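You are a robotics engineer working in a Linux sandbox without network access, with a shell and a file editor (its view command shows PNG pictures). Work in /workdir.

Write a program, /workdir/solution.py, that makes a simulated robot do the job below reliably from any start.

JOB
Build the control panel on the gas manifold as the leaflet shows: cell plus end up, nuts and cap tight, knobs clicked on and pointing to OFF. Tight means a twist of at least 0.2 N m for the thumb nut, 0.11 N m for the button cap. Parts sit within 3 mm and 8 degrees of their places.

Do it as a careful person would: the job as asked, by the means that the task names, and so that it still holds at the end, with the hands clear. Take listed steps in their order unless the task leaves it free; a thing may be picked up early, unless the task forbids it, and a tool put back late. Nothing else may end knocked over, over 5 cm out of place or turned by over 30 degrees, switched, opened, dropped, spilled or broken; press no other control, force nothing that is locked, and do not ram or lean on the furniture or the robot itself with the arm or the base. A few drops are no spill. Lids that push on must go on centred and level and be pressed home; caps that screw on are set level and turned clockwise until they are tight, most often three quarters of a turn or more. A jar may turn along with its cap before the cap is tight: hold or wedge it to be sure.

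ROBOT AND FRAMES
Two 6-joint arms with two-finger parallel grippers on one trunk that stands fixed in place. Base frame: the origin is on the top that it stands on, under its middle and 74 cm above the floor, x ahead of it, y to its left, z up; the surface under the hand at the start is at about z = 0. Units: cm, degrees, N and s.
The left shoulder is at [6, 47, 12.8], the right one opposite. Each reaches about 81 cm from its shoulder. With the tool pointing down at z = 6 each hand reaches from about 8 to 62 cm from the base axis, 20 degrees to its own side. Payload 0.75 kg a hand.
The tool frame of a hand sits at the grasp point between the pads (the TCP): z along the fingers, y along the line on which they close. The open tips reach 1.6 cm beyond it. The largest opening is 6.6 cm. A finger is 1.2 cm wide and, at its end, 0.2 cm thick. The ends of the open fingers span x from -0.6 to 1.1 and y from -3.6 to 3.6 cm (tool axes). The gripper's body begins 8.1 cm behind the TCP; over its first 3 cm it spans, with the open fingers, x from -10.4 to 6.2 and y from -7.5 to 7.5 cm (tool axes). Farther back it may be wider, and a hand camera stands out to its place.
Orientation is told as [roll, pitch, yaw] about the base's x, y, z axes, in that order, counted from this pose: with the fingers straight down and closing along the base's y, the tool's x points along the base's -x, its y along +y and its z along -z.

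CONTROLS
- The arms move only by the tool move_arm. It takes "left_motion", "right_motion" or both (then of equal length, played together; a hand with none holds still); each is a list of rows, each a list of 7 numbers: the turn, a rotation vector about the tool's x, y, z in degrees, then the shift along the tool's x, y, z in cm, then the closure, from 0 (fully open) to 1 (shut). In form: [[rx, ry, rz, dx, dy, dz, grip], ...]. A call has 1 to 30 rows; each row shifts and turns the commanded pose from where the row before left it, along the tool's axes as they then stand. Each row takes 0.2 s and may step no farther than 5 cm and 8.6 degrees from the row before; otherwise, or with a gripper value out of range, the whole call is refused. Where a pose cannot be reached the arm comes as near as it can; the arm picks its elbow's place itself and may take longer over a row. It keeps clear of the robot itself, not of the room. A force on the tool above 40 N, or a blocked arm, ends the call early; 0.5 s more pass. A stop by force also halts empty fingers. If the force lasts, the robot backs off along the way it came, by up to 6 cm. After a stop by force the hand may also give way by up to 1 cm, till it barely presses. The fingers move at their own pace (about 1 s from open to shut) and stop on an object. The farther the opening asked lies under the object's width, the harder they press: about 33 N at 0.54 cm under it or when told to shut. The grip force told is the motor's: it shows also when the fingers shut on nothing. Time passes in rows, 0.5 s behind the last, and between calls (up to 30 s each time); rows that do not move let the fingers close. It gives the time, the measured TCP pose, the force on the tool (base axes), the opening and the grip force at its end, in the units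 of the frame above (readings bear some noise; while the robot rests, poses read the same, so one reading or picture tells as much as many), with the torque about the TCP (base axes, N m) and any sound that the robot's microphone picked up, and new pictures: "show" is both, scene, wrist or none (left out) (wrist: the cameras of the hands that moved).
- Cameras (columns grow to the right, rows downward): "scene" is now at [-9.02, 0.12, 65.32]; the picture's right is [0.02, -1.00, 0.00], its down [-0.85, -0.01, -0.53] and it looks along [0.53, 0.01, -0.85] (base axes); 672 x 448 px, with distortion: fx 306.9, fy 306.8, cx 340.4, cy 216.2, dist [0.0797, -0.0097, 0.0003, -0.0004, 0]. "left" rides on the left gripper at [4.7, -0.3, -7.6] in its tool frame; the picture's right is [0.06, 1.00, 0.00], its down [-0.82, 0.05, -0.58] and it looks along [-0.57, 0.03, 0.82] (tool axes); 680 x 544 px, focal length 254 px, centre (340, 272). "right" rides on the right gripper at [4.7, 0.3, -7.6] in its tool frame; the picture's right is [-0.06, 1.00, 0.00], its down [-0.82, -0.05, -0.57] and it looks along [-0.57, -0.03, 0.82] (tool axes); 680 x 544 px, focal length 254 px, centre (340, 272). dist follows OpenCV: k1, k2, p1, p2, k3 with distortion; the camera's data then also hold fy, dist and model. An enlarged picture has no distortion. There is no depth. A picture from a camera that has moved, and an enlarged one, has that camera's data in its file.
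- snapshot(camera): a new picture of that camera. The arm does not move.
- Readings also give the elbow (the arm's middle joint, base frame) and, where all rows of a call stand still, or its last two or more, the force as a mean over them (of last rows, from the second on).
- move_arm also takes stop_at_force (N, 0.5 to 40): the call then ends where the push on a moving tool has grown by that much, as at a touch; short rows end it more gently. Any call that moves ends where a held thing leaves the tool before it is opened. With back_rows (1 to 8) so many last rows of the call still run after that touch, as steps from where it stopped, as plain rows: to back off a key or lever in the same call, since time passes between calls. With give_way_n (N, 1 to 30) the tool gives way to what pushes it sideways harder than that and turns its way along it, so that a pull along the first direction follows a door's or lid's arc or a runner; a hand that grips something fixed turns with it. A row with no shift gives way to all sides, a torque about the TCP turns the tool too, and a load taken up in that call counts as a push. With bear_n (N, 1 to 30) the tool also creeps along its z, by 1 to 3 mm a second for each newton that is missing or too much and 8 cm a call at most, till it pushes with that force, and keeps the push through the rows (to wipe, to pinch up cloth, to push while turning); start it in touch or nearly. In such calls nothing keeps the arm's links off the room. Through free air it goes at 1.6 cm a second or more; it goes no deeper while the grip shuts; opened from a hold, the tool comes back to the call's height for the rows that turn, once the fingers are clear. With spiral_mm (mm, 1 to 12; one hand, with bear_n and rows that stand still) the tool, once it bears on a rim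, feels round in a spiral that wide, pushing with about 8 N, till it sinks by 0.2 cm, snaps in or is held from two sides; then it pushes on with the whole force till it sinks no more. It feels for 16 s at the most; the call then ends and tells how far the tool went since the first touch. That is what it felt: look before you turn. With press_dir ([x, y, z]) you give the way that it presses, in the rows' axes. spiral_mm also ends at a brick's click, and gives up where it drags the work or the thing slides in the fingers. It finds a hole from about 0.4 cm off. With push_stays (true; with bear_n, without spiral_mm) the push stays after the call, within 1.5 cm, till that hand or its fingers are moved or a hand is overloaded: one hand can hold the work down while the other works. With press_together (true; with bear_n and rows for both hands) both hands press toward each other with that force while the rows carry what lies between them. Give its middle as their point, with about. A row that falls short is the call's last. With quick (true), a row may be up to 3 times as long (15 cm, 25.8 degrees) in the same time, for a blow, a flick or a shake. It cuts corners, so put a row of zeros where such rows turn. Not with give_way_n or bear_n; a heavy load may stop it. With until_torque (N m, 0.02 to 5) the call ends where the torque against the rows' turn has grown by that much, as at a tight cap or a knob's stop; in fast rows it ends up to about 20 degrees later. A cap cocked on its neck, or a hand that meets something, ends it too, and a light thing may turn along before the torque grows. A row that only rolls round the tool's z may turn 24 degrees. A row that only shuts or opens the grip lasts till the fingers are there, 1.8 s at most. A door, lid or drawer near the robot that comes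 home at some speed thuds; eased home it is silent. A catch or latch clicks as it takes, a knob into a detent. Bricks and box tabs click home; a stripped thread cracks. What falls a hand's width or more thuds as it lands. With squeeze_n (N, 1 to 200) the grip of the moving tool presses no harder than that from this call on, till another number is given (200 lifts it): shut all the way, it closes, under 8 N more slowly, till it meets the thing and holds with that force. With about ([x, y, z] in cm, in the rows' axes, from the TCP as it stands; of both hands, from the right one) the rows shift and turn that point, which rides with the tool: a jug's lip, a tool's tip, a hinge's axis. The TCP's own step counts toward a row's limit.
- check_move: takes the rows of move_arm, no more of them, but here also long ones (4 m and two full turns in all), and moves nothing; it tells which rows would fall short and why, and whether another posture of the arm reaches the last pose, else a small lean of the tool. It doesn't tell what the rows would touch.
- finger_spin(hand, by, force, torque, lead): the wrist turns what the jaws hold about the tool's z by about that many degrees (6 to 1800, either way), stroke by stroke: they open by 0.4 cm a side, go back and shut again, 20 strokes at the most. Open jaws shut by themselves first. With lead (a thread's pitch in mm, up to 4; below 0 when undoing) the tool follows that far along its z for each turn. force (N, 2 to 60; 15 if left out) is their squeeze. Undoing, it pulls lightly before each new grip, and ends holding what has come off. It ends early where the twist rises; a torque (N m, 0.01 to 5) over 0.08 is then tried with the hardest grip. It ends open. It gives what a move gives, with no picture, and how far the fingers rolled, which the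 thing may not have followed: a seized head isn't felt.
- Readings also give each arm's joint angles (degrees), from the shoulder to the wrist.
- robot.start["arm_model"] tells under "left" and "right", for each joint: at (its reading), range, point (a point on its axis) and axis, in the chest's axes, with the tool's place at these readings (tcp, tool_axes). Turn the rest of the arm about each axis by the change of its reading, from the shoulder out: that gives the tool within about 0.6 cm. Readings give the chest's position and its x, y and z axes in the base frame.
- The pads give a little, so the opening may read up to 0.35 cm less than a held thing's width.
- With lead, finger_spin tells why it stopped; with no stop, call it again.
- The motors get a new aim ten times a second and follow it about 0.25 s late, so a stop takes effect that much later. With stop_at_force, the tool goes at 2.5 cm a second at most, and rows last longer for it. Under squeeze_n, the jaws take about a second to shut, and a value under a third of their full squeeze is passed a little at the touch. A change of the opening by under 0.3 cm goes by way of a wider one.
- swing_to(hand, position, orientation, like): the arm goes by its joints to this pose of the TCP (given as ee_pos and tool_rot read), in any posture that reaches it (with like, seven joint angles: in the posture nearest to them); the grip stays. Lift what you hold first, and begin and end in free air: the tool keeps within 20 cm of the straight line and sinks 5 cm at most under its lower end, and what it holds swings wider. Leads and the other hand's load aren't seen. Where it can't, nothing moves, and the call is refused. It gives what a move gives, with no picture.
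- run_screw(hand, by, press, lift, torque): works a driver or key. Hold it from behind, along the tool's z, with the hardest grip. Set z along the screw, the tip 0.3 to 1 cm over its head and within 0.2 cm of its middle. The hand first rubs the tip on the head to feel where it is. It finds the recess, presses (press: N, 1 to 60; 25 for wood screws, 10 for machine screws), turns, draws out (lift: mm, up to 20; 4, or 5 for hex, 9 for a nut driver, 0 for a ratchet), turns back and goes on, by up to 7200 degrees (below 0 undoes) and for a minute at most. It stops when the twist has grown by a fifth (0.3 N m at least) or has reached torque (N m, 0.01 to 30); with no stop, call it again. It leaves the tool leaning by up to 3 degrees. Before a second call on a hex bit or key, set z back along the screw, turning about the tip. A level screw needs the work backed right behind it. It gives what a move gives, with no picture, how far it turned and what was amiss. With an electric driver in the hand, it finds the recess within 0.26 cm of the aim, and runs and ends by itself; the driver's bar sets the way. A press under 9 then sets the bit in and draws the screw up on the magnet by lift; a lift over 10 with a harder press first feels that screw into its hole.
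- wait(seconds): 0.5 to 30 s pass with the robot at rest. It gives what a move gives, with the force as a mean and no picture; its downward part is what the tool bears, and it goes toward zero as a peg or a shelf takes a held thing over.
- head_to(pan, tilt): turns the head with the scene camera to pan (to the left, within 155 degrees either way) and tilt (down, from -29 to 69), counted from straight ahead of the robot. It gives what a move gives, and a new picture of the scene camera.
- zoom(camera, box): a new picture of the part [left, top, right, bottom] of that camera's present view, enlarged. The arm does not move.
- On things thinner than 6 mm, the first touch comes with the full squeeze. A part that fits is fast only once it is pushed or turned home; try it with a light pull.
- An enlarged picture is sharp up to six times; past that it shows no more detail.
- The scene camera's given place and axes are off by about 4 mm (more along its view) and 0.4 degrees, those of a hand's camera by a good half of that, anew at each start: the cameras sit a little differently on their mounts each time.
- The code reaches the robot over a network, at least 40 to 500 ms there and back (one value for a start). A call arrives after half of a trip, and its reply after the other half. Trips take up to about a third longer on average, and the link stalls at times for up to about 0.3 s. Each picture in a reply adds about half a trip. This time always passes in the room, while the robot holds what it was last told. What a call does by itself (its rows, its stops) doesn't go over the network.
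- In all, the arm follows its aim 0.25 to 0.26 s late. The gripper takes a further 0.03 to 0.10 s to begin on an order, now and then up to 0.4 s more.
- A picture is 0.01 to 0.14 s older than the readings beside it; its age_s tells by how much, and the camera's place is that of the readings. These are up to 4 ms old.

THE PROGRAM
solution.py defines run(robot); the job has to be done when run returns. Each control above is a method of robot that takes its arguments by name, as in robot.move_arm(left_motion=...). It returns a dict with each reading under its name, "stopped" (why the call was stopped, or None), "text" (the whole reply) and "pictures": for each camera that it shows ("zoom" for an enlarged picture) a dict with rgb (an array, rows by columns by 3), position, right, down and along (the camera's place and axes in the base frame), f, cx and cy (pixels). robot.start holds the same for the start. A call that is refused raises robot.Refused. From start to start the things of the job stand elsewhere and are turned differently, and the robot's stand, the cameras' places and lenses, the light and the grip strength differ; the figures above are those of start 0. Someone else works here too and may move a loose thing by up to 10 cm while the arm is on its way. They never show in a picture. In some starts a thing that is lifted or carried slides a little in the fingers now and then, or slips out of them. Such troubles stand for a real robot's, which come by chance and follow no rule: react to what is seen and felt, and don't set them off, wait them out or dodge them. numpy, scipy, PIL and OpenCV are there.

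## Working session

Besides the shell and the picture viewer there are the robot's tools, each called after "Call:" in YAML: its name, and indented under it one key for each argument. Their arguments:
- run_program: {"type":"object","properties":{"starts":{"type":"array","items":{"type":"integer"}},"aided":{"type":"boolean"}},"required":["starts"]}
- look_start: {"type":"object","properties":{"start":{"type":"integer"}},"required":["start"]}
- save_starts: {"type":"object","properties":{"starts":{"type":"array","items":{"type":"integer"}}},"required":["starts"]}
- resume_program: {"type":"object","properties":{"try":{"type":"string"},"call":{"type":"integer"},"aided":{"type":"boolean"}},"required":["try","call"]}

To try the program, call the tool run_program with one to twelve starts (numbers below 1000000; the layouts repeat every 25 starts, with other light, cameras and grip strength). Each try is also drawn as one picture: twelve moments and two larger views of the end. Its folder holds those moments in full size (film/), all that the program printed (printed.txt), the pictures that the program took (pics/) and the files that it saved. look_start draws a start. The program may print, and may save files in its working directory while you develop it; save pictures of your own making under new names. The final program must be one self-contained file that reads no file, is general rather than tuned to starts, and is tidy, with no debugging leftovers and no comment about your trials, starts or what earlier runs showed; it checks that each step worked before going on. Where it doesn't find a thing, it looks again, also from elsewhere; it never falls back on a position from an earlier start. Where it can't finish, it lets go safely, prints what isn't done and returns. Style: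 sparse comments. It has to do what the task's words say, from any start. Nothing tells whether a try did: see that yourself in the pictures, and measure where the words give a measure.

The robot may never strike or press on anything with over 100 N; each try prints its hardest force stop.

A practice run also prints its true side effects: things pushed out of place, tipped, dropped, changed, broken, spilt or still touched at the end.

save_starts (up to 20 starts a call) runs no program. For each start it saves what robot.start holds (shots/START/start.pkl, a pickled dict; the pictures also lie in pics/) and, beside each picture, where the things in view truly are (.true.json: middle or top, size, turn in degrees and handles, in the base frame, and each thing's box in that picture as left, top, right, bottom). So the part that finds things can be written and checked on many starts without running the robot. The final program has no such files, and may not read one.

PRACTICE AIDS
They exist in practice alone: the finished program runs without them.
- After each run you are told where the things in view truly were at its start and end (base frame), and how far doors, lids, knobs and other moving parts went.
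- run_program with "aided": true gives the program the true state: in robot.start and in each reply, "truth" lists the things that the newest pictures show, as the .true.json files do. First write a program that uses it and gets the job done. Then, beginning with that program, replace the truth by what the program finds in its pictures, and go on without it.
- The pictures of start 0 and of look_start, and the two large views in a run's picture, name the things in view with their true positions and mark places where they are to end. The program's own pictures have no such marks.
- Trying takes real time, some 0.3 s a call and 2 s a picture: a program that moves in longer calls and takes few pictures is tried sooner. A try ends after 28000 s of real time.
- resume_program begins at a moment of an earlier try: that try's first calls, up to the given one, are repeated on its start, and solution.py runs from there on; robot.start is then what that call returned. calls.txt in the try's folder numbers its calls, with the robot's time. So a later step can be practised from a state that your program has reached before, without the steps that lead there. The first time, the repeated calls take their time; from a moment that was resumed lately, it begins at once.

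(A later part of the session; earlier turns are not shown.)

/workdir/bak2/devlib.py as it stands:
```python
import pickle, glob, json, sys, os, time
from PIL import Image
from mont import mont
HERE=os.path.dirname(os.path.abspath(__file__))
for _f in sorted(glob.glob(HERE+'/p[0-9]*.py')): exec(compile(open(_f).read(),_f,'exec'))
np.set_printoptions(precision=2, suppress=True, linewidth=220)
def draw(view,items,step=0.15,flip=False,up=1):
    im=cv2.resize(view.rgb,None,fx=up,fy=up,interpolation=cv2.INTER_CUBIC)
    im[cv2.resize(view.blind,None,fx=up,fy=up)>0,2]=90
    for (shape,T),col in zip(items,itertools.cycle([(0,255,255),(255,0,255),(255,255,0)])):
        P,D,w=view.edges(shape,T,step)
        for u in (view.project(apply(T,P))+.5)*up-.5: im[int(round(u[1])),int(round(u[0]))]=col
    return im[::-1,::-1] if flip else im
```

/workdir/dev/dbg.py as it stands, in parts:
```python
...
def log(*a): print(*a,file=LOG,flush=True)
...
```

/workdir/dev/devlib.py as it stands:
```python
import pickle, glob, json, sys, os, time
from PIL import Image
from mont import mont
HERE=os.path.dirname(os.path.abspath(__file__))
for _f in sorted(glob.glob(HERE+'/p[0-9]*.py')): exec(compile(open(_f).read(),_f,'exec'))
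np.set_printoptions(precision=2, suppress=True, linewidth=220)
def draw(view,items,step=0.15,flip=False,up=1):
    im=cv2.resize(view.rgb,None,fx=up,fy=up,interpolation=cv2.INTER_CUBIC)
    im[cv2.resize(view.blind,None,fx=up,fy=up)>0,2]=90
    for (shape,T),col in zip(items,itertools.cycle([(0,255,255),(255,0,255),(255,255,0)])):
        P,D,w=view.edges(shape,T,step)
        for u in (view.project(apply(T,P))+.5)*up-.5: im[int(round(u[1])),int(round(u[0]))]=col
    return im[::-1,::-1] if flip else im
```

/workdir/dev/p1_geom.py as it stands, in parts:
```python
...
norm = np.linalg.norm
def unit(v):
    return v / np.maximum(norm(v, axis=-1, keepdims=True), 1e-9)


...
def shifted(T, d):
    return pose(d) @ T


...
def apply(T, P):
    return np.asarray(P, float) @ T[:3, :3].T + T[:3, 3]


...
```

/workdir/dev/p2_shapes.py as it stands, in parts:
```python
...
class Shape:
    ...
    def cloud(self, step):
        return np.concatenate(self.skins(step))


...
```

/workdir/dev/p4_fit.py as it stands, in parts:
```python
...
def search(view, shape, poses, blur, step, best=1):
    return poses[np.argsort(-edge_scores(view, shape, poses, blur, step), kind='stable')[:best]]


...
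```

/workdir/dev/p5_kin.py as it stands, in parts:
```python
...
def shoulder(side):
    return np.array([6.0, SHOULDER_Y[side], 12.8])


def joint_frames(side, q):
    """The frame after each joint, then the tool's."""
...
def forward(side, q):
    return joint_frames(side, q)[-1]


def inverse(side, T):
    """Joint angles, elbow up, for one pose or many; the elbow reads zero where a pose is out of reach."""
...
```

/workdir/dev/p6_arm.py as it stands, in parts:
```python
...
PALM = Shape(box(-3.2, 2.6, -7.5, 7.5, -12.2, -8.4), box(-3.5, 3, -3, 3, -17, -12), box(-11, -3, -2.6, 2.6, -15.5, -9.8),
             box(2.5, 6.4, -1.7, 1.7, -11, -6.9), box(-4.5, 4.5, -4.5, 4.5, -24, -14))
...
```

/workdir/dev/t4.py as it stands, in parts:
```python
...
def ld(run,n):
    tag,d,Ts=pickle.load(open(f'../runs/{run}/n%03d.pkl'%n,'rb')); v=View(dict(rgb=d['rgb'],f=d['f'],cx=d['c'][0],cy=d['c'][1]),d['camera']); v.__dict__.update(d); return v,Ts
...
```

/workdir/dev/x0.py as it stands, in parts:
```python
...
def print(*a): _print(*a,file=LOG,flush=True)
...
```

```bash
cd /workdir/dev; grep -c "'pop'" ../runs/030*/log.txt; grep -v "  step " ../runs/030_start56/log.txt | grep -n "TROUBLE" -B7 -A3 | cut -c1-260 | head -120
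```

```text
../runs/030_start52/log.txt:0
../runs/030_start55/log.txt:0
../runs/030_start56/log.txt:0
../runs/030_start57/log.txt:0
../runs/030_start58/log.txt:0
../runs/030_start59/log.txt:0
../runs/030_start60/log.txt:0
../runs/030_start65/log.txt:0
../runs/030_start66/log.txt:0
../runs/030_start67/log.txt:0
../runs/030_start69/log.txt:0
../runs/030_start79/log.txt:0
20-ck 92
21- 181.7     PLAN valve right [ 35.36 -38.47   2.6 ] 1.0 -> None cost 2.0 width 2.4 lean 23
22- 192.5 #010 look valve 1.79 [ 0.23 -0.22 -0.28 -0.    0.    1.54]
23- 197.7 #011 look valve 1.79 [-0.04  0.01  0.07  0.    0.   -0.03]
24- 208.0     grip [0.24 0.   0.16] 2.32 27.7 [2.6 0.2 0.1]
25- 209.7 #012 hand 0.87 [ 0.09  0.01 -0.   -0.24  0.42  0.2 ] 2.32
26-       call 108 move_arm {} {'stopped': 'stopped in row 10 (right hand): the held thing left the tool; the commanded pose is now the measured one'}
27: 213.1     TROUBLE stopped in row 10 (right hand): the held thing left the tool; the commanded pose is now the measured one
28-   LOOSE [('fascia', 26, 3, 1.6), ('nut', 38, -21, 2.0), ('nut', 51, -27, 1.9), ('knob', 45, 36, 1.9), ('knob', 54, 40, 1.9), ('knob', 47, 50, 1.8), ('cap', 45, 3, 1.8), ('knob', 14, 23, 1.8), ('ring', 30, 31, 1.6), ('ring', 44, 11, 1.6), ('ring', 13, 31, 1
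29- 221.2 #013 scene
30-ck 118
--
71- 443.7     relaxed 0.04 [ 0.05 -0.04  0.05 -0.47 -0.74  0.46] [-2.   3.2  1.7]
72- 447.1 #036 site 0.88 [ 0.11 -0.09  0.01 -0.04  0.26  0.08]
73- 447.1 #037 fitted valve 0.88 [ 0.06 -0.01  0.14  0.31 -0.05  0.45]
74-ck 241
75- 454.8     PLAN valve right [ 24.61 -35.27   1.12] -0.0 -> (array([15.1,  0.9,  0. ]), np.float64(1.0)) cost 11.2 width 2.4 lean 45
76- 461.3 #038 look valve 1.39 [-0.03 -0.38 -0.31  0.    0.   -0.58]
77-       call 247 move_arm {'stop_at_force': 16} {'right hand out of reach, approached as far as the arm can': "row 6 (row 6: the arm would meet the robot's body; short by 0.4 cm and 0.0 degrees)"}
78: 466.2     TROUBLE right hand out of reach, approached as far as the arm can
79-   LOOSE [('fascia', 26, 3, 1.6), ('nut', 38, -21, 2.0), ('nut', 51, -27, 1.9), ('knob', 45, 36, 1.9), ('knob', 54, 40, 1.9), ('cap', 45, 3, 1.8), ('knob', 14, 23, 1.8), ('knob', 47, 50, 1.8), ('ring', 13, 31, 1.6), ('ring', 44, 11, 1.6), ('ring', 30, 31, 1
80- 476.6 #039 scene
81-ck 257
82- 476.6     PLAN valve right [ 24.59 -35.27   1.12] -0.0 -> (array([ 12.7, -22.1,   0. ]), np.float64(1.0)) cost 12.5 width 2.4 lean 45
83- 501.9 #040 look valve 1.51 [-0.04 -0.24 -0.14  0.    0.    0.45]
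84- 506.7 #041 look valve 1.55 [-0.03 -0.01  0.01 -0.    0.   -0.24]
85-       call 263 move_arm {'stop_at_force': 14} {'right hand out of reach, approached as far as the arm can': "row 2 (row 2: the arm would meet the robot's body; short by 0.4 cm and 0.0 degrees)"}
86: 508.8     TROUBLE right hand out of reach, approached as far as the arm can
87-   LOOSE [('fascia', 26, 3, 1.6), ('nut', 38, -21, 2.0), ('nut', 51, -27, 1.9), ('knob', 45, 36, 1.9), ('knob', 54, 40, 1.9), ('cap', 45, 3, 1.8), ('knob', 47, 50, 1.8), ('knob', 14, 23, 1.8), ('ring', 30, 31, 1.6), ('ring', 44, 11, 1.6), ('ring', 13, 31, 1
88- 518.6 #042 scene
89-ck 273
90- 518.6     PLAN valve right [ 24.57 -35.27   1.12] -0.0 -> (array([15.1,  0.9,  0. ]), np.float64(1.0)) cost 14.3 width 2.4 lean 38
91- 543.9 #043 look valve 1.43 [-0.03 -0.32 -0.29  0.    0.    1.18]
92- 549.0 #044 look valve 1.4 [-0.05 -0.06  0.05 -0.    0.    0.03]
93-       call 279 move_arm {'stop_at_force': 14} {'right hand out of reach, approached as far as the arm can': "row 3 (row 3: the arm would meet the robot's body; short by 0.4 cm and 0.0 degrees)"}
94: 551.3     TROUBLE right hand out of reach, approached as far as the arm can
95-   LOOSE [('fascia', 26, 3, 1.6), ('nut', 38, -21, 2.0), ('nut', 51, -27, 1.9), ('knob', 45, 36, 1.9), ('knob', 54, 40, 1.9), ('cap', 45, 3, 1.8), ('knob', 47, 50, 1.8), ('knob', 14, 23, 1.8), ('ring', 30, 31, 1.6), ('ring', 13, 31, 1.6), ('ring', 44, 11, 1
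96- 561.7 #045 scene
97-ck 289
--
134-ck 389
135- 748.1     PLAN fascia left [25.59  2.99  0.9 ] 1.0 -> None cost 0.1 width 6.0 lean 0
136- 757.4 #066 look fascia 1.9 [ 0.12 -0.04  0.28 -0.   -0.   -0.02]
137- 761.7 #067 look fascia 1.84 [-0.04 -0.02 -0.01 -0.   -0.   -0.06]
138- 766.1     grip [-0.02  0.04 -0.12] 5.96 27.8 [-1.8  3.3  4. ]
139- 767.8 #068 hand 0.98 [-0.08  0.01  0.1   0.32 -0.8   0.05] 5.96
140-       call 400 move_arm {} {'stopped': 'stopped in row 8 (left hand): the held thing left the tool; the commanded pose is now the measured one'}
141: 770.8     TROUBLE stopped in row 8 (left hand): the held thing left the tool; the commanded pose is now the measured one
142-   LOOSE [('fascia', 26, 3, 1.6), ('nut', 38, -21, 1.9), ('nut', 51, -27, 1.9), ('knob', 45, 36, 1.9), ('knob', 54, 40, 1.9), ('cap', 45, 3, 1.8), ('knob', 14, 23, 1.8), ('knob', 47, 50, 1.8), ('ring', 30, 31, 1.6), ('ring', 13, 31, 1.6), ('ring', 44, 11, 
143- 780.4 #069 scene
144-ck 410
--
191-1062.3 #091 hand 1.0 [ 0.04  0.01  0.08 -0.44 -5.64  0.3 ] 2.3
192-1069.5     lowered [-0.05  0.23 -0.03  0.63 -0.13 -0.06] [-0.5 -2.6 10.7] 4 0
193-1079.0 #092 look thumb nut 1.91 [ -0.02  -0.09   0.09   0.     0.   -60.01]
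194-ck 578
195-1086.5     PLAN thumb nut left [21.83  0.04  0.94] 1.0 -> None cost 0.1 width 2.5 lean 0
196-1093.1 #093 look thumb nut 1.89 [ 0.17 -0.11  0.44  0.    0.   -0.09]
197-1097.4 #094 look thumb nut 0.01 [ 0.3  -0.12  0.06 -0.   -0.    0.  ]
198:1097.4     TROUBLE the thumb nut is not where it was
199-   LOOSE [('nut', 16, 6, 1.9), ('knob', 54, 40, 1.9), ('knob', 45, 36, 1.9), ('cap', 45, 3, 1.8), ('knob', 14, 23, 1.8), ('knob', 47, 50, 1.8), ('ring', 44, 11, 1.6), ('ring', 13, 31, 1.6), ('ring', 30, 31, 1.6), ('ring', 42, 28, 1.6), ('cell', 12, -7, 1.3
200-1107.5 #095 scene
201-ck 592
```

```bash
cd /workdir/dev; grep -v "  step " ../runs/030_start57/log.txt | grep -n "TROUBLE" -B8 -A6 | cut -c1-260 | head -70; echo; grep -h " felt " ../runs/030*/log.txt | cut -c1-200; grep -h "inserted knob" ../runs/030*/log.txt | wc -l
```

```text
106- 514.0     inserted fascia [ 0.04  0.02 -0.04  0.32  0.37 -0.08] []
107- 519.8     relaxed -0.04 [ 0.04  0.02 -0.04  0.32  0.37 -0.08] [-2.3 -2.1  2.3]
108- 523.1 #056 site 0.93 [-0.05  0.01 -0.14 -0.21 -0.01  0.  ]
109- 523.1 #057 fitted fascia 0.95 [ 0.02  0.04 -0.04  0.28  0.05 -0.13]
110-ck 307
111- 523.1     PLAN thumb nut right [ 39.22 -43.65   0.85] 1.0 -> None cost 0.1 width 2.5 lean 0
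112- 530.1 #058 look thumb nut 1.91 [ 0.21  0.37  0.09  0.   -0.   -8.39]
113- 534.2 #059 look thumb nut 0.0 [ 0.08  0.98 -0.01 -0.   -0.    0.  ]
114: 534.2     TROUBLE the thumb nut is not where it was
115-   LOOSE [('nut', 28, -13, 1.9), ('nut', 46, -48, 1.9), ('cap', 15, -35, 1.8), ('knob', 28, 33, 1.8), ('knob', 51, 31, 1.8), ('knob', 36, 32, 1.8), ('knob', 19, 37, 1.8), ('ring', 29, 21, 1.6), ('cell', 36, 4, 1.6), ('ring', 17, 27, 1.6), ('ring', 58, 22, 
116- 542.0 #060 scene
117-ck 320
118- 542.0     PLAN thumb nut right [ 28.4  -12.81   0.85] 1.0 -> None cost 0.1 width 2.5 lean 0
119- 556.5 #061 look thumb nut 1.9 [ 0.12  0.07  0.12  0.    0.   -0.  ]
120- 560.8 #062 look thumb nut 1.91 [-0.01  0.01 -0.08  0.    0.   -0.01]
--
309-1380.1     felt [-0.08  0.05 -0.04 -0.21 -0.89 -0.24] ['snap'] [-1.  -1.2  5.6]
310-1380.1     inserted knob [-0.08  0.05 -0.04 -0.21 -0.89 -0.24] ['snap']
311-1381.6     relaxed -0.04 [-0.08  0.05 -0.04 -0.21 -0.89 -0.24] [ 1.2 -2.2  3. ]
312-1385.0 #157 site 0.69 [-0.16  0.01  0.04  0.02  0.02 -0.23]
313-1385.0 #158 fitted knob 0.9 [-0.06 -0.09  0.07 -0.57 -0.44 -0.1 ]
314-ck 831
315-1396.7     PLAN cell right [35.85  3.58  2.5 ] 1.0 -> None cost 4.6 width 1.42 lean 7
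316-1406.1 #159 look cell 0.87 [-0.07  0.03  0.01  0.   -0.   -0.  ]
317:1406.1     TROUBLE the cell is not where it was
318-1433.8 #160 locate cell 1.79 [35.87  3.61  2.55] [-0. -0.  1.] 0.03
319-1433.8 #161 locate cell 1.79 [35.87  3.61  2.55] [-0. -0.  1.] 0.03
320-1433.8 #162 locate cell 1.79 [35.87  3.61  2.55] [-0. -0.  1.] 0.03
321-   LOOSE [('cell', 36, 4, 1.8), ('cap', 15, -35, 1.8)]
322-1443.1 #163 scene
323-ck 854
--
344-1546.8     inserted cell [ 0.05 -0.02  0.99  0.12  0.2   0.03] []
345-1546.8     relaxed 0.99 [ 0.05 -0.02  0.99  0.12  0.2   0.03] [-1.4 -0.4  2.5]
346-1550.5 #176 site 0.78 [ 0.04 -0.   -0.13  0.23  0.28 -0.  ]
347-1550.5 #177 fitted cell 0.78 [-0.03  0.02  0.39  0.51 -0.42 -0.  ]
348-ck 919
349-1550.5     PLAN button cap right [ 14.7  -34.79   1.17] 1.0 -> None cost 3.1 width 3.15 lean 0
350-1556.8 #178 look button cap 1.77 [ 0.44  0.18 -0.08  0.    0.    0.01]
351-       call 923 move_arm {'stop_at_force': 16} {'right hand out of reach, approached as far as the arm can': "row 5 (row 5: the arm would meet the robot's body; short by 0.7 cm and 0.0 degrees)"}
352:1560.3     TROUBLE right hand out of reach, approached as far as the arm can
353-   LOOSE [('cap', 15, -35, 1.8)]
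354-1568.6 #179 scene
355-ck 932
356-1568.6     PLAN button cap right [ 14.7  -34.79   1.17] 1.0 -> None cost 3.8 width 3.15 lean 0
357-1579.4 #180 look button cap 1.72 [ 0.4   0.23 -0.07  0.   -0.    0.  ]
358-1583.5 #181 look button cap 1.72 [ 0.01 -0.04 -0.06  0.    0.   -0.  ]

1120.9     felt [ 0.03  0.05  0.01  2.9   0.11 -0.64] ['snap'] [-0.1  0.4  2.6]
1331.7     felt [-0.05  0.07  0.02 -0.01  0.83  0.33] ['snap'] [-0.5  1.3  8.4]
1198.5     felt [-0.18 -0.07 -0.02  1.89  2.36  0.25] ['snap'] [ 0.6 -1.2  8.1]
1250.4     felt [-0.08 -0.13 -0.01 -0.84  1.48 -0.5 ] ['snap'] [-1.3  1.1 -0.1]
1380.1     felt [-0.08  0.05 -0.04 -0.21 -0.89 -0.24] ['snap'] [-1.  -1.2  5.6]
1035.0     felt [ 0.04  0.12 -0.07  1.68  0.8   0.45] ['snap'] [-1.1  0.4  2.8]
1035.8     felt [-0.09  0.1   0.04  1.6   0.49  0.28] ['snap'] [ 0.2 -0.1  2.2]
1150.3     felt [-0.43 -0.04  0.52 -1.72  2.83 -2.12] [] [ 0.4 -1.6  2.8]
1284.6     felt [ 0.04 -0.24  0.06 -0.7   0.55 -0.09] ['snap'] [0.4 1.7 3.7]
1321.3     felt [ 0.1   0.02 -0.19 -0.47  0.58 -1.02] ['snap'] [-0.2  2.4  7.1]
1021.4     felt [-0.1   0.16  0.06  4.12  1.87 -1.28] ['snap'] [0.2 0.3 3.2]
1364.1     felt [ 0.04  0.29 -0.03  0.88  1.14 -0.41] ['snap'] [ 2.2 -2.2  6.2]
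1659.0     felt [-0.03  0.12  0.1   0.91  0.35  0.17] ['snap'] [ 0.4 -0.4  7.8]
55
```

```bash
cd /workdir/dev; cat p5_kin.py p8_plan.py; grep -h "would meet\|out of reach, app" ../runs/0[12]*/log.txt | grep call | cut -c1-250 | head -30
```

```text
# ---------------------------------------------------------------- kinematics
# Joints: waist, shoulder, elbow, forearm roll, wrist pitch, wrist roll.

SHOULDER_Y = {'left': 47.0, 'right': -47.0}
UPPER_ARM, FOREARM, HAND = 30.594, 30.0, 19.97
JOINT_AXES = (Z, Y, Y, Z, Y, Z)
LINKS = (0, UPPER_ARM, 0, FOREARM, 0, HAND)
LOWER = np.array([-170, -80, 7, -100, 14, -168])
UPPER = np.array([170, 79, 160, 100, 123, 168])


def shoulder(side):
    return np.array([6.0, SHOULDER_Y[side], 12.8])


def joint_frames(side, q):
    """The frame after each joint, then the tool's."""
    frames, T = [], pose(shoulder(side))
    for axis, c, s, length in zip(JOINT_AXES, np.cos(np.radians(q)), np.sin(np.radians(q)), LINKS):
        R = [[c, -s, 0], [s, c, 0], [0, 0, 1]] if axis[2] else [[c, 0, s], [0, 1, 0], [-s, 0, c]]
        frames.append(T @ pose(R=R))
        T = frames[-1] @ pose(length * Z)
    return frames + [T]


def forward(side, q):
    return joint_frames(side, q)[-1]


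def inverse(side, T):
    """Joint angles, elbow up, for one pose or many; the elbow reads zero where a pose is out of reach."""
    w = T[..., :3, 3] - HAND * T[..., :3, 2] - shoulder(side)
    d = norm(w, axis=-1)
    bend = np.pi - np.arccos(np.clip((UPPER_ARM ** 2 + FOREARM ** 2 - d * d) / (2 * UPPER_ARM * FOREARM), -1, 1))
    lift = np.arccos(w[..., 2] / d) - np.arctan2(FOREARM * np.sin(bend), UPPER_ARM + FOREARM * np.cos(bend))
    waist = np.arctan2(w[..., 1], w[..., 0])
    cw, sw, cp, sp = np.cos(waist), np.sin(waist), np.cos(lift + bend), np.sin(lift + bend)
    rows = [cw * cp, sw * cp, -sp, -sw, cw, 0 * d, cw * sp, sw * sp, cp]
    W = np.stack(rows, -1).reshape(T[..., :3, :3].shape) @ T[..., :3, :3]
    angles = [waist, lift, bend, np.arctan2(W[..., 1, 2], W[..., 0, 2]),
              np.arccos(np.clip(W[..., 2, 2], -1, 1)), np.arctan2(W[..., 2, 1], -W[..., 2, 0])]
    return np.degrees(np.stack(angles, -1))


def jacobian(side, q):
    """The tool's shift (cm) and turn (radians) for a radian at each joint."""
    frames = joint_frames(side, q)
    axes = np.array([F[:3, :3] @ a for F, a in zip(frames, JOINT_AXES)])
    arms = frames[-1][:3, 3] - np.array([F[:3, 3] for F in frames[:-1]])
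    return np.c_[np.cross(axes, arms), axes].T


def read_pose(reply, side):
    R = Rotation.from_euler('xyz', reply[side + '_tool_rot'], degrees=True).as_matrix() @ DOWN
    return pose(reply[side + '_ee_pos'], R)


# ---------------------------------------------------------------- planning

STOPS = ((22, 0), (28, 22), (28, -22))


class Terrain:
    """The heights of all that stands on the table, widened by several margins."""

    CELL, CORNER, SIZE = 0.2, np.array([-20.0, -90.0]), np.array([560, 900])
    MARGINS = (0.2, 0.4, 0.8, 1.4)

    def __init__(self, items, base=None):
        self.height = np.zeros(self.SIZE, np.float32) if base is None else base.height.copy()
        for shape, T in items:
            P = apply(T, shape.cloud(0.2))
            np.maximum.at(self.height, self.cells(P), P[:, 2])
        sizes = [2 * round(m / self.CELL) + 1 for m in self.MARGINS]
        self.maps = [cv2.dilate(self.height, cv2.getStructuringElement(cv2.MORPH_ELLIPSE, (k, k))) for k in sizes]

    def cells(self, P):
        ij = np.clip(((P[..., :2] - self.CORNER) / self.CELL).astype(int), 0, self.SIZE - 1)
        return ij[..., 0], ij[..., 1]

    def room(self, poses, points, above):
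        """For each pose, the widest margin that keeps the points free, or zero."""
        found = []
        for chunk in np.array_split(poses, len(poses) // 500 + 1):
            P = apply_each(chunk, points)
            cells, z = self.cells(P), P[..., 2] - above
            found.append(np.max([m * (z >= H[cells]).all(1) for m, H in zip(self.MARGINS, self.maps)], 0))
        return np.concatenate(found)

    def hit(self, eye, ray):
        """Where a sight line comes close over something."""
        P = eye + np.outer(np.arange(8, 150, 0.3), ray)
        return P[np.argmax(P[:, 2] < self.maps[1][self.cells(P)] + 1)]

    def free_spot(self, near, radius):
        free = ndimage.distance_transform_edt(self.height < 0.1) * self.CELL
        P = (np.moveaxis(np.indices(self.SIZE), 0, -1) + 0.5) * self.CELL + self.CORNER
        cost = norm(P - near, axis=-1) - 5 * np.minimum(free, radius) + 100 * (P[..., 0] < 8)
        return P.reshape(-1, 2)[cost.argmin()]


@functools.cache
def finger_points(width):
    z, x0, x1, y0, y1 = np.array(FINGER_LEVELS)[::-1].T
    points = []
    for level in (1.6, 1.2, 0.7, 0.1, -0.6, -1.3, -2.1, -2.9, -4, -5.2, -6.6):
        xs = np.linspace(np.interp(level, z, x0), np.interp(level, z, x1), 3 if level > 0 else 5)
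        points += [(x, s * (width / 2 + np.interp(level, z, y)), level) for x in xs for y in (y0, y1) for s in (1, -1)]
    return np.array(points)


class Grasp:
    """The tool's pose in a part's frame, the width there, the opening on the way in and the opening that needs room."""

    def __init__(self, T, width, makeshift=False, tight=False):
        self.T, self.width, self.makeshift = T, width, makeshift or tight
        self.opening = min(OPEN, width + (0.8 if tight else 1.3))
        self.span = self.opening - 0.5 * tight


def grasps_for(thing, makeshifts, tight=False):
    """The grasps on a part; those for a tight spot are more finely spaced and open less."""
    level = heading(thing.T[2]) if abs(thing.T[2, 2]) < 0.95 else 0
    offset = 0 if thing.kind in (NUT, CAP) else 0.15
    yaws, leans = np.arange(0, 360, 5 if tight else 15), np.arange(0, 360, 3.75 if tight else 7.5)
    found = []
    for grip in thing.kind.grips:
        if grip.makeshift and not makeshifts:
            continue
        lines = turn(np.outer(level + yaws, Z)) @ Y if grip.axis is None else (grip.axis, -grip.axis)
        for y in lines:
            for z in turn(np.outer(leans, y)) @ (X if grip.axis is Z else -Z):
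                x = np.cross(y, z)
                across = FINGER_LEVELS[0][2 if x[2] < 0 else 1] if grip.by_corner else offset
                T = pose(grip.centre - (1.6 - grip.depth) * z - across * x, np.c_[x, y, z])
                found.append(Grasp(T, grip.width, grip.makeshift, tight))
    return found


def strain(side, tools):
    """How awkward each pose is for the arm, both as it is and lifted; infinite where it is out of reach."""
    total = 0
    for lift in (0, 4):
        q = inverse(side, shifted(tools, lift * Z))
        margin = np.minimum(q - LOWER, UPPER - q) - (2, 2, 3, 4, 4, 12)
        total = total + np.where(margin.min(-1) > 0, 0, np.inf) + 0.6 * (np.clip(1 - margin / 18, 0, 1) ** 2).sum(-1)
        total += np.clip((36 - q[:, 2]) / 14, 0, 1)
    nearest = norm(apply_each(tools, PALM.cloud(4.0))[..., :2] - shoulder(side)[:2], axis=-1).min(1)
    return total + 0.1 * (q[..., 5] / 100) ** 2 + 2 * np.clip((12 - nearest) / 3, 0, 1)


def grasp_costs(terrain, T, grasps, lean_cost):
    """The cost of each grasp on a part at T, for the left and the right hand."""
    tools = T @ np.array([g.T for g in grasps])
    lean = np.degrees(np.arccos(np.clip(-tools[:, 2, 2], -1, 1)))
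    costs = np.full((2, len(grasps)), np.inf)
    able = np.flatnonzero((lean < 58) & (np.abs(tools[:, 2, 1]) < 0.6))
    if len(able):
        costs[:, able] = [strain(side, tools[able]) for side in ('left', 'right')]
    costs += lean_cost * (lean / 30) ** 2 + 20 * tools[:, 2, 1] ** 2
    spans = np.array([g.span for g in grasps])
    for span in set(spans):
        able = np.flatnonzero(np.isfinite(costs).any(0) & (spans == span))
        if len(able):
            room = terrain.room(tools[able], finger_points(span), 0.15)
            palm = terrain.room(tools[able], PALM.cloud(2.0), 0.5)
            costs[:, able] += np.where((room > 0) & (palm > 0.5), 0.8 / room.clip(0.1) + 1.5 / palm.clip(0.1) - 1.6, np.inf)
    return costs


def table_poses(terrain, thing, places):
    """Poses for the part in free spots near the places: upright, as it lies, and on its side if it is upside down."""
    kind, rests = thing.kind, [np.eye(4)]
    if not thing.upright:
        rests.append(kind.laid(thing.T[:3, :3]))
    if thing.T[2, 2] < -0.3:
        rests += [kind.rests[-1] @ flat_pose(0, 0, 0, spin) for spin in range(0, 360, 90)]
    spots = [terrain.free_spot(near, kind.radius + 5) for near in places]
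    return [flat_pose(*spot, 0, yaw) @ rest for spot in spots for rest in rests for yaw in range(0, 360, 30)]


class Leg:
    """A leg of a part's way: which hand takes it how, and its stop on the table, or None if it goes to a goal."""

    def __init__(self, cost, hand, grasp, stop):
        self.cost, self.hand, self.grasp, self.stop = cost, hand, grasp, stop


def aversion(tools, vain_picks):
    """A cost, for either hand, on the tool poses that are like those tried in vain."""
    costs = np.zeros((2, len(tools)))
    for hand, T in vain_picks:
        alike = (tools[:, :3, :3] * T[:3, :3]).sum((1, 2)) > 2.6
        costs[hand] += (norm(tools[:, :3, 3] - T[:3, 3], axis=1) < 3) * (0.7 + 1.5 * alike)
    return costs


def plan(terrain, thing, goals, lean_cost, vain_picks, direct=True, makeshifts=False):
    """The first leg of the best way to one of the goals, by way of the table if need be; None if there is none."""
    grasps, lying = grasps_for(thing, makeshifts), shifted(thing.T, max(0, -thing.floor) * Z)
    if makeshifts and np.isfinite(grasp_costs(terrain, lying, grasps, 0.5)).sum() < 10:
        tight = grasps_for(thing, True, tight=True)
        grasps += [tight[i] for i in np.argsort(grasp_costs(terrain, lying, tight, 0.5).min(0))[:60]]
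    makeshift = np.array([grasp.makeshift for grasp in grasps])
    start = grasp_costs(terrain, lying, grasps, 0.5) + 2 * makeshift
    start += aversion(lying @ np.array([grasp.T for grasp in grasps]), vain_picks)
    options, detour = [], 5.0
    if np.isfinite(start).any():
        end = np.min([grasp_costs(terrain, T, grasps, lean_cost) for T in goals], 0) + np.where(makeshift, np.inf, 0)
        options = [(start + end, None)] * direct
        if (not direct or (start + end).min() > detour) and thing.kind is not FASCIA:
            stops = table_poses(terrain, thing, STOPS)
            costs = np.array([grasp_costs(terrain, T, grasps, 0.5) for T in stops])
            to_go = (costs + end).min((1, 2))
            for _ in range(2):
                onward = (costs + 2 * makeshift + (detour + to_go)[:, None, None]).min(0)
                to_go = np.minimum(to_go, (costs + onward).min((1, 2)))
            options += [(start + cost + detour + rest, T) for cost, rest, T in zip(costs, to_go, stops)]
    costs, stop = min(options, key=lambda option: option[0].min(), default=(start, None))
    if not np.isfinite(costs.min()):
        return None if makeshifts else plan(terrain, thing, goals, lean_cost, vain_picks, direct, True)
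    hand, index = np.unravel_index(costs.argmin(), costs.shape)
    return Leg(costs.min(), hand, grasps[index], stop)


       call 348 move_arm {'stop_at_force': 16} {'left hand out of reach, approached as far as the arm can': "row 4 (row 4: the arm would meet the robot's body; short by 0.4 cm and 0.0 degrees)"}
       call 229 move_arm {} {'right hand out of reach, approached as far as the arm can': 'row 1 (row 1: joint 5 at its end (1 is at the shoulder); short by 1.0 cm and 0.0 degrees)'}
       call 489 move_arm {'stop_at_force': 14} {'left hand out of reach, approached as far as the arm can': "row 4 (row 4: the arm would meet the robot's body; short by 0.3 cm and 0.0 degrees)"}
       call 543 move_arm {} {'left hand out of reach, approached as far as the arm can': 'row 6 (row 6: the arm is stretched; short by 0.5 cm and 3.0 degrees)'}
       call 799 move_arm {} {'left hand out of reach, approached as far as the arm can': 'row 6 (row 6: joint 2, 5 at its end (1 is at the shoulder); short by 1.1 cm and 4.0 degrees)'}
       call 866 move_arm {'stop_at_force': 14} {'right hand out of reach, approached as far as the arm can': "row 2 (row 2: the arm would meet the robot's body; short by 0.3 cm and 0.0 degrees)"}
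       call 880 move_arm {'stop_at_force': 14} {'right hand out of reach, approached as far as the arm can': "row 2 (row 2: the arm would meet the robot's body; short by 0.7 cm and 0.0 degrees)"}
       call 894 move_arm {'stop_at_force': 14} {'right hand out of reach, approached as far as the arm can': "row 1 (row 1: the arm would meet the robot's body; short by 0.5 cm and 0.0 degrees)"}
       call 908 move_arm {'stop_at_force': 14} {'right hand out of reach, approached as far as the arm can': "row 2 (row 2: the arm would meet the robot's body; short by 0.7 cm and 0.0 degrees)"}
       call 922 move_arm {'stop_at_force': 14} {'right hand out of reach, approached as far as the arm can': "row 1 (row 1: the arm would meet the robot's body; short by 0.4 cm and 0.0 degrees)"}
       call 936 move_arm {'stop_at_force': 14} {'right hand out of reach, approached as far as the arm can': "row 1 (row 1: the arm would meet the robot's body; short by 0.4 cm and 0.0 degrees)"}
       call 950 move_arm {'stop_at_force': 14} {'right hand out of reach, approached as far as the arm can': "row 1 (row 1: the arm would meet the robot's body; short by 0.5 cm and 0.0 degrees)"}
       call 964 move_arm {'stop_at_force': 14} {'right hand out of reach, approached as far as the arm can': "row 1 (row 1: the arm would meet the robot's body; short by 0.4 cm and 0.0 degrees)"}
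       call 978 move_arm {'stop_at_force': 14} {'right hand out of reach, approached as far as the arm can': "row 1 (row 1: the arm would meet the robot's body; short by 0.6 cm and 0.0 degrees)"}
       call 853 move_arm {'stop_at_force': 14} {'right hand out of reach, approached as far as the arm can': "row 4 (row 4: the arm would meet the robot's body; short by 0.6 cm and 0.0 degrees)"}
       call 865 move_arm {'stop_at_force': 16} {'right hand out of reach, approached as far as the arm can': "row 5 (row 5: the arm would meet the robot's body; short by 0.7 cm and 0.0 degrees)"}
```

```bash
cd /workdir/dev; cat t9.py | head -30; grep -v "  step " ../runs/030_start56/log.txt | sed -n 97,133p | cut -c1-220; ls ../runs/030_start56 | head -20; sed -n 240,250p ../runs/030_start56/calls.txt | cut -c1-200
```

```text
from devlib import *
exec(open('dbg.py').read().replace("open('log.txt','w')","sys.stdout").replace('KEEP=True','KEEP=False'))
class Fake:
    Refused=Exception
    def __init__(s,start): s.start=start
def load(src):
    c=pickle.load(open('/workdir/runs/'+src+'.pkl','rb')); B=begin(Fake(c['start']),Job,src)
    for a,d in zip(B.arms,c['arms']): a.q=d['q']; a.width=d['width']
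    return B
if __name__=='__main__':
    B=load('018_start11/ck_105'); arm=B.arms[1]; print(arm.tool[:3,3],arm.q)
    th=[t for t in B.loose if t.kind is VALVE and abs(t.middle[1]+10.6)<1][0]; step=STEPS[0]
    leg=plan(B.terrain(th),th,B.manifold@np.array(B.open_places(step)),1.5,lambda s:np.zeros(s))
    goal=arm.raised(th.T@leg.grasp.T,6.5); print(goal,arm.joints_for(goal),arm.joints_for(th.T@leg.grasp.T))
    for h in(0,2,4,8): T=arm.raised(goal,h); print(h,arm.joints_for(T),B.terrain().room(T[None],finger_points(3.7),1),B.terrain().room(T[None],PALM.cloud(2.),1.5))
ck 289
 561.7     PLAN valve right [ 24.58 -35.28   1.12] -0.0 -> (array([ 15.22, -21.46,   1.12]), np.float64(-0.0)) cost 15.3 width 2.4 lean 0
 585.4 #046 look valve 1.4 [ 0.09 -0.06 -0.15  0.   -0.    0.95]
 590.2 #047 look valve 1.45 [-0.04 -0.01  0.02  0.   -0.    0.06]
 595.4     grip [-0.03 -0.13 -0.15] 2.32 27.6 [0.7 0.1 3. ]
 597.1 #048 hand 0.85 [ 0.02 -0.01 -0.01  0.06 -0.16  0.26] 2.32
 601.7 #049 hand 0.79 [ 0.   -0.    0.01 -0.14  0.84  0.1 ] 2.32
 607.6     lowered [-0.03  0.09 -0.01 -0.1   0.21 -0.05] [-0.3 -2.5  9.1] 3 0
 614.0 #050 look valve 1.39 [ 0.08 -0.04 -0.11  0.    0.    0.09]
ck 311
 614.0     PLAN valve right [ 12.75 -22.05   1.01] 0.0 -> (array([15.1,  0.9,  0. ]), np.float64(1.0)) cost 8.1 width 2.4 lean 45
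 624.0 #051 look valve 1.34 [-0.32 -0.01 -0.17  0.   -0.    0.41]
 628.8 #052 look valve 1.39 [-0.02 -0.05  0.09  0.    0.    0.03]
 634.2     grip [-0.04 -0.05  0.  ] 2.32 27.9 [-0.7 -2.   4.2]
 635.8 #053 hand 0.78 [ 0.03  0.   -0.01  0.18  0.15  0.44] 2.32
 645.4 #054 hand 0.87 [ 0.02 -0.   -0.02  0.01  0.05 -0.1 ] 2.32
 653.5     lowered [ 0.14  0.1  -0.1   0.2  -0.21  0.1 ] [ 0.6 -1.4  6. ] 5 0
 667.2 #055 look valve 1.63 [-0.04 -0.01 -0.09 -0.    0.   -0.12]
ck 343
 677.2     PLAN valve left [15.2   0.99  2.51] 1.0 -> None cost 0.6 width 2.4 lean 0
 683.6 #056 look valve 1.7 [ 0.28 -0.12  0.4  -0.    0.    0.11]
 688.4 #057 look valve 1.7 [-0.04 -0.01  0.   -0.    0.   -0.03]
 696.3     grip [-0.06 -0.03 -0.22] 2.32 27.6 [0.2 2.  2.2]
 697.9 #058 hand 0.95 [-0.04  0.01 -0.01  0.25 -0.15  0.07] 2.32
 703.8 #059 hand 0.93 [ 0.    0.01 -0.01 -0.09 -0.12  0.11] 2.32
 703.8 #060 site 0.85 [ 0.14 -0.09  0.18  0.06  0.05  0.07]
 711.5 #061 hand 0.9 [ 0.02  0.    0.   -0.01  0.43  0.  ] 2.32
 711.5     hover [ 0.2   0.12  0.19  0.08 -0.42 -0.18] [ 0.6 -0.4  0.9]
 725.9     lowered [ 0.19 -0.21  0.84 -0.3  -0.5  -0.01] [-0.3  2.1 15.5] 10 3
 725.9 #062 hand 0.95 [-0.    0.01  0.   -0.07 -0.03  0.04] 2.32
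       call 377 move_arm {'bear_n': 10, 'spiral_mm': 3} {'stopped': 'stopped in row 2 (left hand): it sank and bears again, or is held from two sides; the commanded pose is now the measured one', 'the left tool went sinc
 739.1     lowered [ 0.03 -0.12 -0.06 -1.81 -1.73  0.2 ] [-0.9  1.7 10.7] 3 0
 739.1 #063 hand 0.93 [-0.01  0.03  0.01 -0.76  0.6   0.56] 2.32
 739.1     inserted valve [ 0.04 -0.09 -0.06 -1.05 -1.12 -0.36] []
 744.9     relaxed -0.06 [ 0.08 -0.09 -0.04 -1.16 -1.12 -0.36] [-0.7  2.   1.1]
 748.1 #064 site 0.74 [ 0.18 -0.08  0.06 -0.05 -0.22 -0.02]
 748.1 #065 fitted valve 0.97 [ 0.02 -0.03  0.06 -0.   -0.06  0.46]
calls.txt
ck_1015.pkl
ck_1055.pkl
ck_1082.pkl
ck_118.pkl
ck_143.pkl
ck_190.pkl
ck_241.pkl
ck_257.pkl
ck_273.pkl
ck_289.pkl
ck_311.pkl
ck_343.pkl
ck_389.pkl
ck_410.pkl
ck_45.pkl
ck_451.pkl
ck_548.pkl
ck_578.pkl
ck_592.pkl
240 447.1 s move_arm
241 447.5 s zoom
242 449.7 s swing_to
243 454.8 s move_arm
244 460.3 s move_arm
245 461.3 s swing_to
246 461.6 s zoom
247 466.2 s move_arm
248 467.4 s move_arm
249 469.7 s move_arm
250 470.7 s swing_to
```

```bash
cd /workdir/dev; cat t4.py | head -20; cat > t31.py <<'E'
from t4 import *
import re,sys
rows=[]
for d in sorted(glob.glob('../runs/02[0359]_start*')+glob.glob('../runs/030_start*')):
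    run=d.split('/')[-1]; L=[l for l in open(d+'/log.txt').read().split('\n') if '  step ' not in l]
    for i,l in enumerate(L):
        if ' PLAN ' not in l: continue
        side='left' if ' left ' in l else 'right'
        looks=[]; out=None
        for x in L[i+1:i+7]:
            if ' look ' in x: looks.append(int(re.search(r'#(\d+)',x)[1]))
            elif 'would meet' in x: out='MEET'; break
            elif ' grip ' in x: out='ok'; break
            elif 'TROUBLE' in x or x.startswith('ck'): break
        if out is None or not looks: continue
        try: v,_=ld(run,looks[-1])
        except Exception as e: continue
        T=forward(side,v.q)            # read pose
        T=shifted(T,-(2.2 if len(looks)==2 else 6.5)*Z)
        q=inverse(side,T); F=joint_frames(side,q)
        P=apply(T,PALM.cloud(2.0)); s=shoulder(side)
        near=norm(P[:,:2]-s[:2],axis=1).min()
        e=F[2][:3,3]; u=unit(e-s); t=np.clip((P-s)@u,0,norm(e-s)); du=norm(P-s-np.outer(t,u),axis=1).min()
        rows.append((near,du,run,out,q.round().astype(int),T[:3,3].round(1),l.split('PLAN')[1].split('[')[0]))
rows.sort(key=lambda r:r[0])
for r in rows:
    if r[3]=='MEET' or r[0]<13 or r[4][2]>135: print('%5.1f %5.1f'%r[:2],*r[2:])
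print(len(rows))
E
python3 t31.py
```

```text
from devlib import *
def ld(run,n):
    tag,d,Ts=pickle.load(open(f'../runs/{run}/n%03d.pkl'%n,'rb')); v=View(dict(rgb=d['rgb'],f=d['f'],cx=d['c'][0],cy=d['c'][1]),d['camera']); v.__dict__.update(d); return v,Ts
if __name__=='__main__':
  ims=[]
  for n in(5,12,19,28,22,23):
    v,Ts=ld('012_start2',n); g=(255*(v.rgb/255.)**.6).astype(np.uint8)[::-1,::-1]; ims.append(g[60:500,120:560])
  mont(ims,3,1)
  8.7   9.1 030_start57 MEET [ 53 -14 146   4  48  36] [ 14.2 -34.3   2.6]  button cap right 
  8.7   9.0 025_start7 MEET [ 53 -14 146   4  48  37] [ 14.2 -34.3   2.5]  button cap right 
  8.9   9.2 025_start7 MEET [ 52 -14 145   4  48 -39] [ 14.6 -34.5   2.6]  button cap right 
  8.9   8.9 023_start7 MEET [ 52 -13 145   4  47  21] [ 14.8 -34.3   2.4]  button cap right 
  9.0   9.0 023_start7 MEET [ 52 -12 145   3  47  21] [ 14.8 -34.3   2.3]  button cap right 
  9.0   9.0 023_start7 MEET [ 52 -13 145   3  47  21] [ 14.8 -34.3   2.4]  button cap right 
  9.0   9.0 023_start7 MEET [ 52 -13 145   4  47  22] [ 14.7 -34.2   2.4]  button cap right 
  9.0   9.1 023_start7 MEET [ 52 -12 145   4  47  21] [ 14.7 -34.2   2.4]  button cap right 
  9.1   9.1 023_start7 MEET [ 52 -12 145   4  47  21] [ 14.9 -34.2   2.4]  button cap right 
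  9.1   9.1 023_start7 MEET [ 52 -12 145   4  47  21] [ 14.8 -34.2   2.3]  button cap right 
  9.1   9.1 023_start7 MEET [ 52 -13 145   4  48  22] [ 14.8 -34.2   2.5]  button cap right 
  9.1   9.1 023_start7 MEET [ 52 -12 145   4  48  22] [ 14.8 -34.2   2.4]  button cap right 
  9.1   9.5 025_start7 ok [ 52 -13 145   4  47 -39] [ 14.8 -34.1   2.4]  button cap right 
  9.2   9.9 030_start56 MEET [-10   4 150  71  50  31] [ 24.9 -35.8   2.6]  valve right 
  9.3   9.6 030_start57 ok [ 52 -12 145   3  47 -38] [ 14.8 -34.2   2.4]  button cap right 
  9.3   9.3 029_start43 ok [ -8  -2 139  19  60  37] [ 21.  -43.4   3. ]  valve right 
  9.5   9.9 023_start19 ok [-49  -5 141  -3  54   2] [15.  35.3  2. ]  dial ring left 
  9.6   9.9 030_start56 MEET [  -9    5  150   73   49 -149] [ 25.2 -35.5   2.6]  valve right 
  9.6  10.2 030_start56 MEET [ -4   0 149  65  43  45] [ 24.9 -35.7   2.2]  valve right 
  9.8  10.1 020_start2 ok [-17  -1 139   5  59  -2] [19.8 44.3  2.1]  dial ring left 
 10.0  10.1 023_start18 ok [-12   3 137  22  64  30] [ 21.  -43.4   2.9]  valve right 
 10.2  10.5 023_start15 ok [-83  -1 139  -4  57   5] [ 6.7 32.2  2. ]  dial ring left 
 10.2  10.6 020_start11 ok [-75  -5 140   3  52   4] [10.7 31.9  2.1]  dial ring left 
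 10.4  10.7 023_start12 ok [-19   4 137  -4  61   1] [18.9 41.5  1.7]  dial ring left 
 10.6  10.8 029_start37 ok [-22   3 136  -1  61   4] [18.8 41.2  1.8]  dial ring left 
 10.6  10.7 023_start14 ok [ 57  -7 138   0  50 100] [ 16.  -31.8   3.2]  valve right 
 10.7  10.8 020_start2 ok [ 15 -10 141   4  50  38] [22.  52.4  3.2]  knob left 
 10.8  10.8 023_start7 ok [-35 -11 141  -4  50 -27] [19.2 36.3  3.4]  knob left 
 10.8  10.9 020_start6 ok [ 85  -7 139   2  50  55] [  7.3 -28.9   3.3]  valve right 
 10.9  10.9 025_start28 ok [-41  -3 136  -2  62   7] [16.9 36.3  3.5]  knob left 
 10.9  10.9 029_start39 ok [ 66  -4 137  -8  52 -65] [ 15.5 -31.5   3.2]  valve right 
 10.9  11.1 020_start5 ok [ 47   4 135  -3  62   3] [ 16.4 -37.    2.1]  thumb nut right 
 11.0  11.0 023_start6 ok [ 85  -7 139   1  50  55] [  7.3 -28.7   3.4]  valve right 
 11.2  11.7 029_start44 ok [ 20  -8 142   1  44  34] [ 22.9 -40.7   2.3]  button cap right 
 11.2  11.5 030_start65 ok [-85   5 135  -3  61   6] [ 6.5 32.3  1.6]  dial ring left 
 11.3  11.5 029_start40 ok [-84   5 135  -3  62   5] [ 6.7 32.2  1.8]  dial ring left 
 11.3  11.3 023_start6 ok [-69  -7 142   4  44  -6] [13.4 30.5  2.1]  dial ring left 
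 11.4  11.6 025_start27 ok [-17   6 134   5  64  -3] [20.3 44.3  1.9]  dial ring left 
 11.4  11.6 030_start52 ok [-16   6 134   5  64  -3] [20.3 44.4  2.1]  dial ring left 
 11.4  11.7 029_start61 ok [-75   2 136   3  57   3] [10.9 31.8  1.8]  dial ring left 
 11.4  11.4 020_start6 ok [-69  -7 142   5  44  -6] [13.6 30.6  2.1]  dial ring left 
 11.4  11.7 020_start10 MEET [-46  -3 139  -6  50 -38] [16.8 33.6  1.8]  dial ring left 
 11.5  11.9 030_start69 ok [ 20  -7 141   1  45 -36] [ 22.9 -40.5   2.3]  button cap right 
 11.5  11.5 023_start19 ok [ 20  -7 141   1  45   4] [ 23.  -40.6   2.5]  button cap right 
 11.5  11.5 025_start7 ok [-29  -7 138 -10  55 -31] [19.5 36.4  3.6]  knob left 
 11.6  11.9 020_start10 ok [-54  -2 138   4  51  17] [17.  33.7  1.9]  dial ring left 
 11.6  11.8 025_start36 ok [-75   1 136   3  57   3] [11.1 31.6  2.1]  dial ring left 
 11.6  11.6 029_start61 ok [ 83 -12 137   2  57 -36] [  7.5 -29.6   5.5]  cell right 
 11.7  11.8 030_start56 ok [ 78  -4 136   9  54  43] [  7.4 -28.7   3.6]  valve right 
 11.8  12.1 030_start79 ok [-12  -2 139   2  51  29] [22.8 44.   1.8]  dial ring left 
 11.8  12.1 025_start29 ok [-11  -3 139   2  51  31] [22.7 44.2  1.9]  dial ring left 
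 11.8  11.8 025_start36 ok [ 83 -12 137   2  56 -37] [  7.5 -29.5   5.3]  cell right 
 11.9  12.2 029_start54 ok [-12  -2 138   2  51  29] [23.  44.   1.9]  dial ring left 
 11.9  12.0 029_start61 ok [-15   0 134   2  60   1] [22.  43.3  3.1]  knob left 
 12.0  12.0 025_start27 ok [  9  -5 137  10  56  29] [22.3 52.6  3.6]  knob left 
 12.0  12.0 029_start61 ok [-55  -4 137   8  53  37] [18.2 33.7  3.2]  knob left 
 12.0  12.1 023_start12 ok [  1  -5 137  -3  47 -63] [26.1 46.7  3.4]  knob left 
 12.0  12.3 030_start60 ok [-57  -3 139   6  50  28] [16.8 33.6  1.8]  dial ring left 
 12.0  12.1 030_start52 ok [  9  -4 137  11  55  29] [22.4 52.8  3.3]  knob left 
 12.0  12.1 025_start36 ok [-54  -5 137   8  53  38] [18.5 33.7  3.6]  knob left 
 12.1  12.1 020_start3 ok [-36   5 132  -6  65   0] [17.3 36.3  2.9]  knob left 
 12.1  12.4 025_start35 ok [-46  -2 139  -4  50 -30] [17.1 33.8  1.7]  dial ring left 
 12.1  12.2 023_start17 ok [ -13   -1  134    8   53 -131] [25.2 44.7  3.1]  knob left 
 12.2  12.3 029_start44 ok [-48   7 132  -3  65   4] [15.3 34.9  2.1]  dial ring left 
 12.2  12.3 025_start35 ok [ 36  -4 136  -6  51 -47] [ 22.4 -37.2   3.1]  valve right 
 12.2  12.2 025_start29 ok [-72  -4 140  -3  45   2] [10.9 29.1  1.8]  dial ring left 
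 12.2  12.2 029_start39 ok [-51  -4 140   2  44  -7] [18.2 32.8  1.8]  dial ring left 
 12.2  12.3 020_start5 ok [  2  -4 138  -3  44 -87] [ 26.1 -47.    2.4]  button cap right 
 12.2  12.2 020_start2 ok [ 91  -7 139   0  47 -10] [  5.7 -28.1   3.1]  valve right 
 12.3  12.3 030_start79 ok [-73  -4 140  -3  44   2] [10.8 29.   1.8]  dial ring left 
 12.3  12.3 029_start54 ok [-73  -4 140  -3  45   2] [11.  29.   1.9]  dial ring left 
 12.3  12.4 025_start30 ok [ 47  10 131  -2  67   2] [ 16.6 -36.8   1.9]  thumb nut right 
 12.3  12.4 030_start69 ok [-48   7 132  -3  65   4] [15.5 34.8  2.3]  dial ring left 
 12.4  12.5 020_start4 ok [ 62  -3 135 -14  50 120] [ 18.5 -30.8   3.5]  valve right 
 12.4  12.4 030_start65 ok [ 67 -10 135   1  56  -4] [ 13.  -29.7   5.7]  cell right 
 12.5  12.5 029_start40 ok [ 67 -10 135   2  56  -4] [ 13.  -29.7   5.8]  cell right 
 12.5  12.5 023_start14 ok [-51  -4 139   2  45   2] [18.3 32.6  2. ]  dial ring left 
 12.5  12.5 023_start15 ok [ 66 -10 135   1  56  -5] [ 13.4 -29.7   5.7]  cell right 
 12.5  12.8 030_start56 ok [-74  -2 138   9  50  30] [13.2 30.3  2.2]  dial ring left 
 12.7  12.7 029_start37 ok [  1  -5 137  -3  46 -48] [26.2 46.7  3.1]  knob left 
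 12.7  12.9 025_start6 ok [-74  -2 138   9  49  30] [13.2 30.1  2. ]  dial ring left 
 12.7  12.8 025_start29 ok [ 64  -2 135 -13  50 -59] [ 18.1 -30.3   3.4]  valve right 
 12.9  12.9 025_start6 ok [ 72   1 133  14  58  34] [  7.5 -28.4   3.4]  valve right 
 12.9  13.0 023_start14 ok [ -6  -3 135   3  48  60] [26.8 45.6  3.6]  knob left 
 13.0  13.0 029_start39 ok [ -5  -2 135   2  48  61] [26.8 45.6  3.1]  knob left 
 13.0  13.1 030_start67 ok [ -8  -4 136   1  49 -46] [25.2 44.5  3. ]  knob left 
 13.1  13.1 030_start55 ok [  2  -3 138  -3  44 -12] [ 26.  -46.9   2.3]  button cap right 
 13.2  13.2 020_start11 ok [ -4  -4 137   2  47 -18] [25.8 46.3  2.9]  knob left 
 13.3  13.3 025_start30 ok [  2  -4 138  -3  45   3] [ 25.9 -46.9   2.5]  button cap right 
 13.3  13.3 030_start66 ok [ 45  -4 138   2  44   0] [ 19.8 -32.5   2.4]  thumb nut right 
 13.3  13.3 029_start41 ok [ 46  -3 138   1  43   0] [ 19.7 -32.4   2.2]  thumb nut right 
 13.3  13.3 030_start55 ok [ -37    1  137   17   44 -108] [25.1 38.1  1.8]  dial ring left 
 13.3  13.3 025_start16 ok [ 45  -4 138   2  44   2] [ 19.9 -32.5   2.4]  thumb nut right 
 13.4  13.5 029_start61 ok [ 57  -1 136   2  47  12] [ 16.3 -30.1   2.2]  button cap right 
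 13.5  13.5 023_start12 ok [ 71  -3 136   2  48  -3] [ 11.8 -28.2   2.8]  button cap right 
 13.5  13.5 025_start36 ok [ -3  -5 136   2  49  -3] [26.  46.5  3.6]  knob left 
 13.6  13.7 029_start37 ok [ 72  -2 136   2  47   2] [ 11.8 -28.    2.3]  button cap right 
 13.6  13.7 025_start36 ok [ 58  -2 137   2  47  -2] [ 16.2 -30.1   2.3]  button cap right 
 13.9  13.9 020_start3 ok [-71  -1 136  -5  45  -7] [11.6 27.3  2.1]  dial ring left 
 14.0  14.0 029_start53 ok [-70   0 136  -5  44  -9] [12.  27.2  1.9]  dial ring left 
 14.1  14.1 025_start28 ok [-70  -1 136  -5  45  -6] [12.  27.2  2.1]  dial ring left 
 14.5  14.5 029_start26 ok [ 15   0 136   6  44   3] [ 26.2 -40.2   2.2]  button cap right 
 14.7  14.7 020_start5 ok [-22   0 136  -4  43  11] [25.6 38.   1.9]  dial ring left 
 14.8  14.9 030_start66 ok [-81  -1 138  -3  35   9] [ 8.9 24.2  2. ]  dial ring left 
 15.2  14.3 023_start19 ok [-68   9 138  63  41  61] [26.1 29.1  1.9]  valve left 
1227
```

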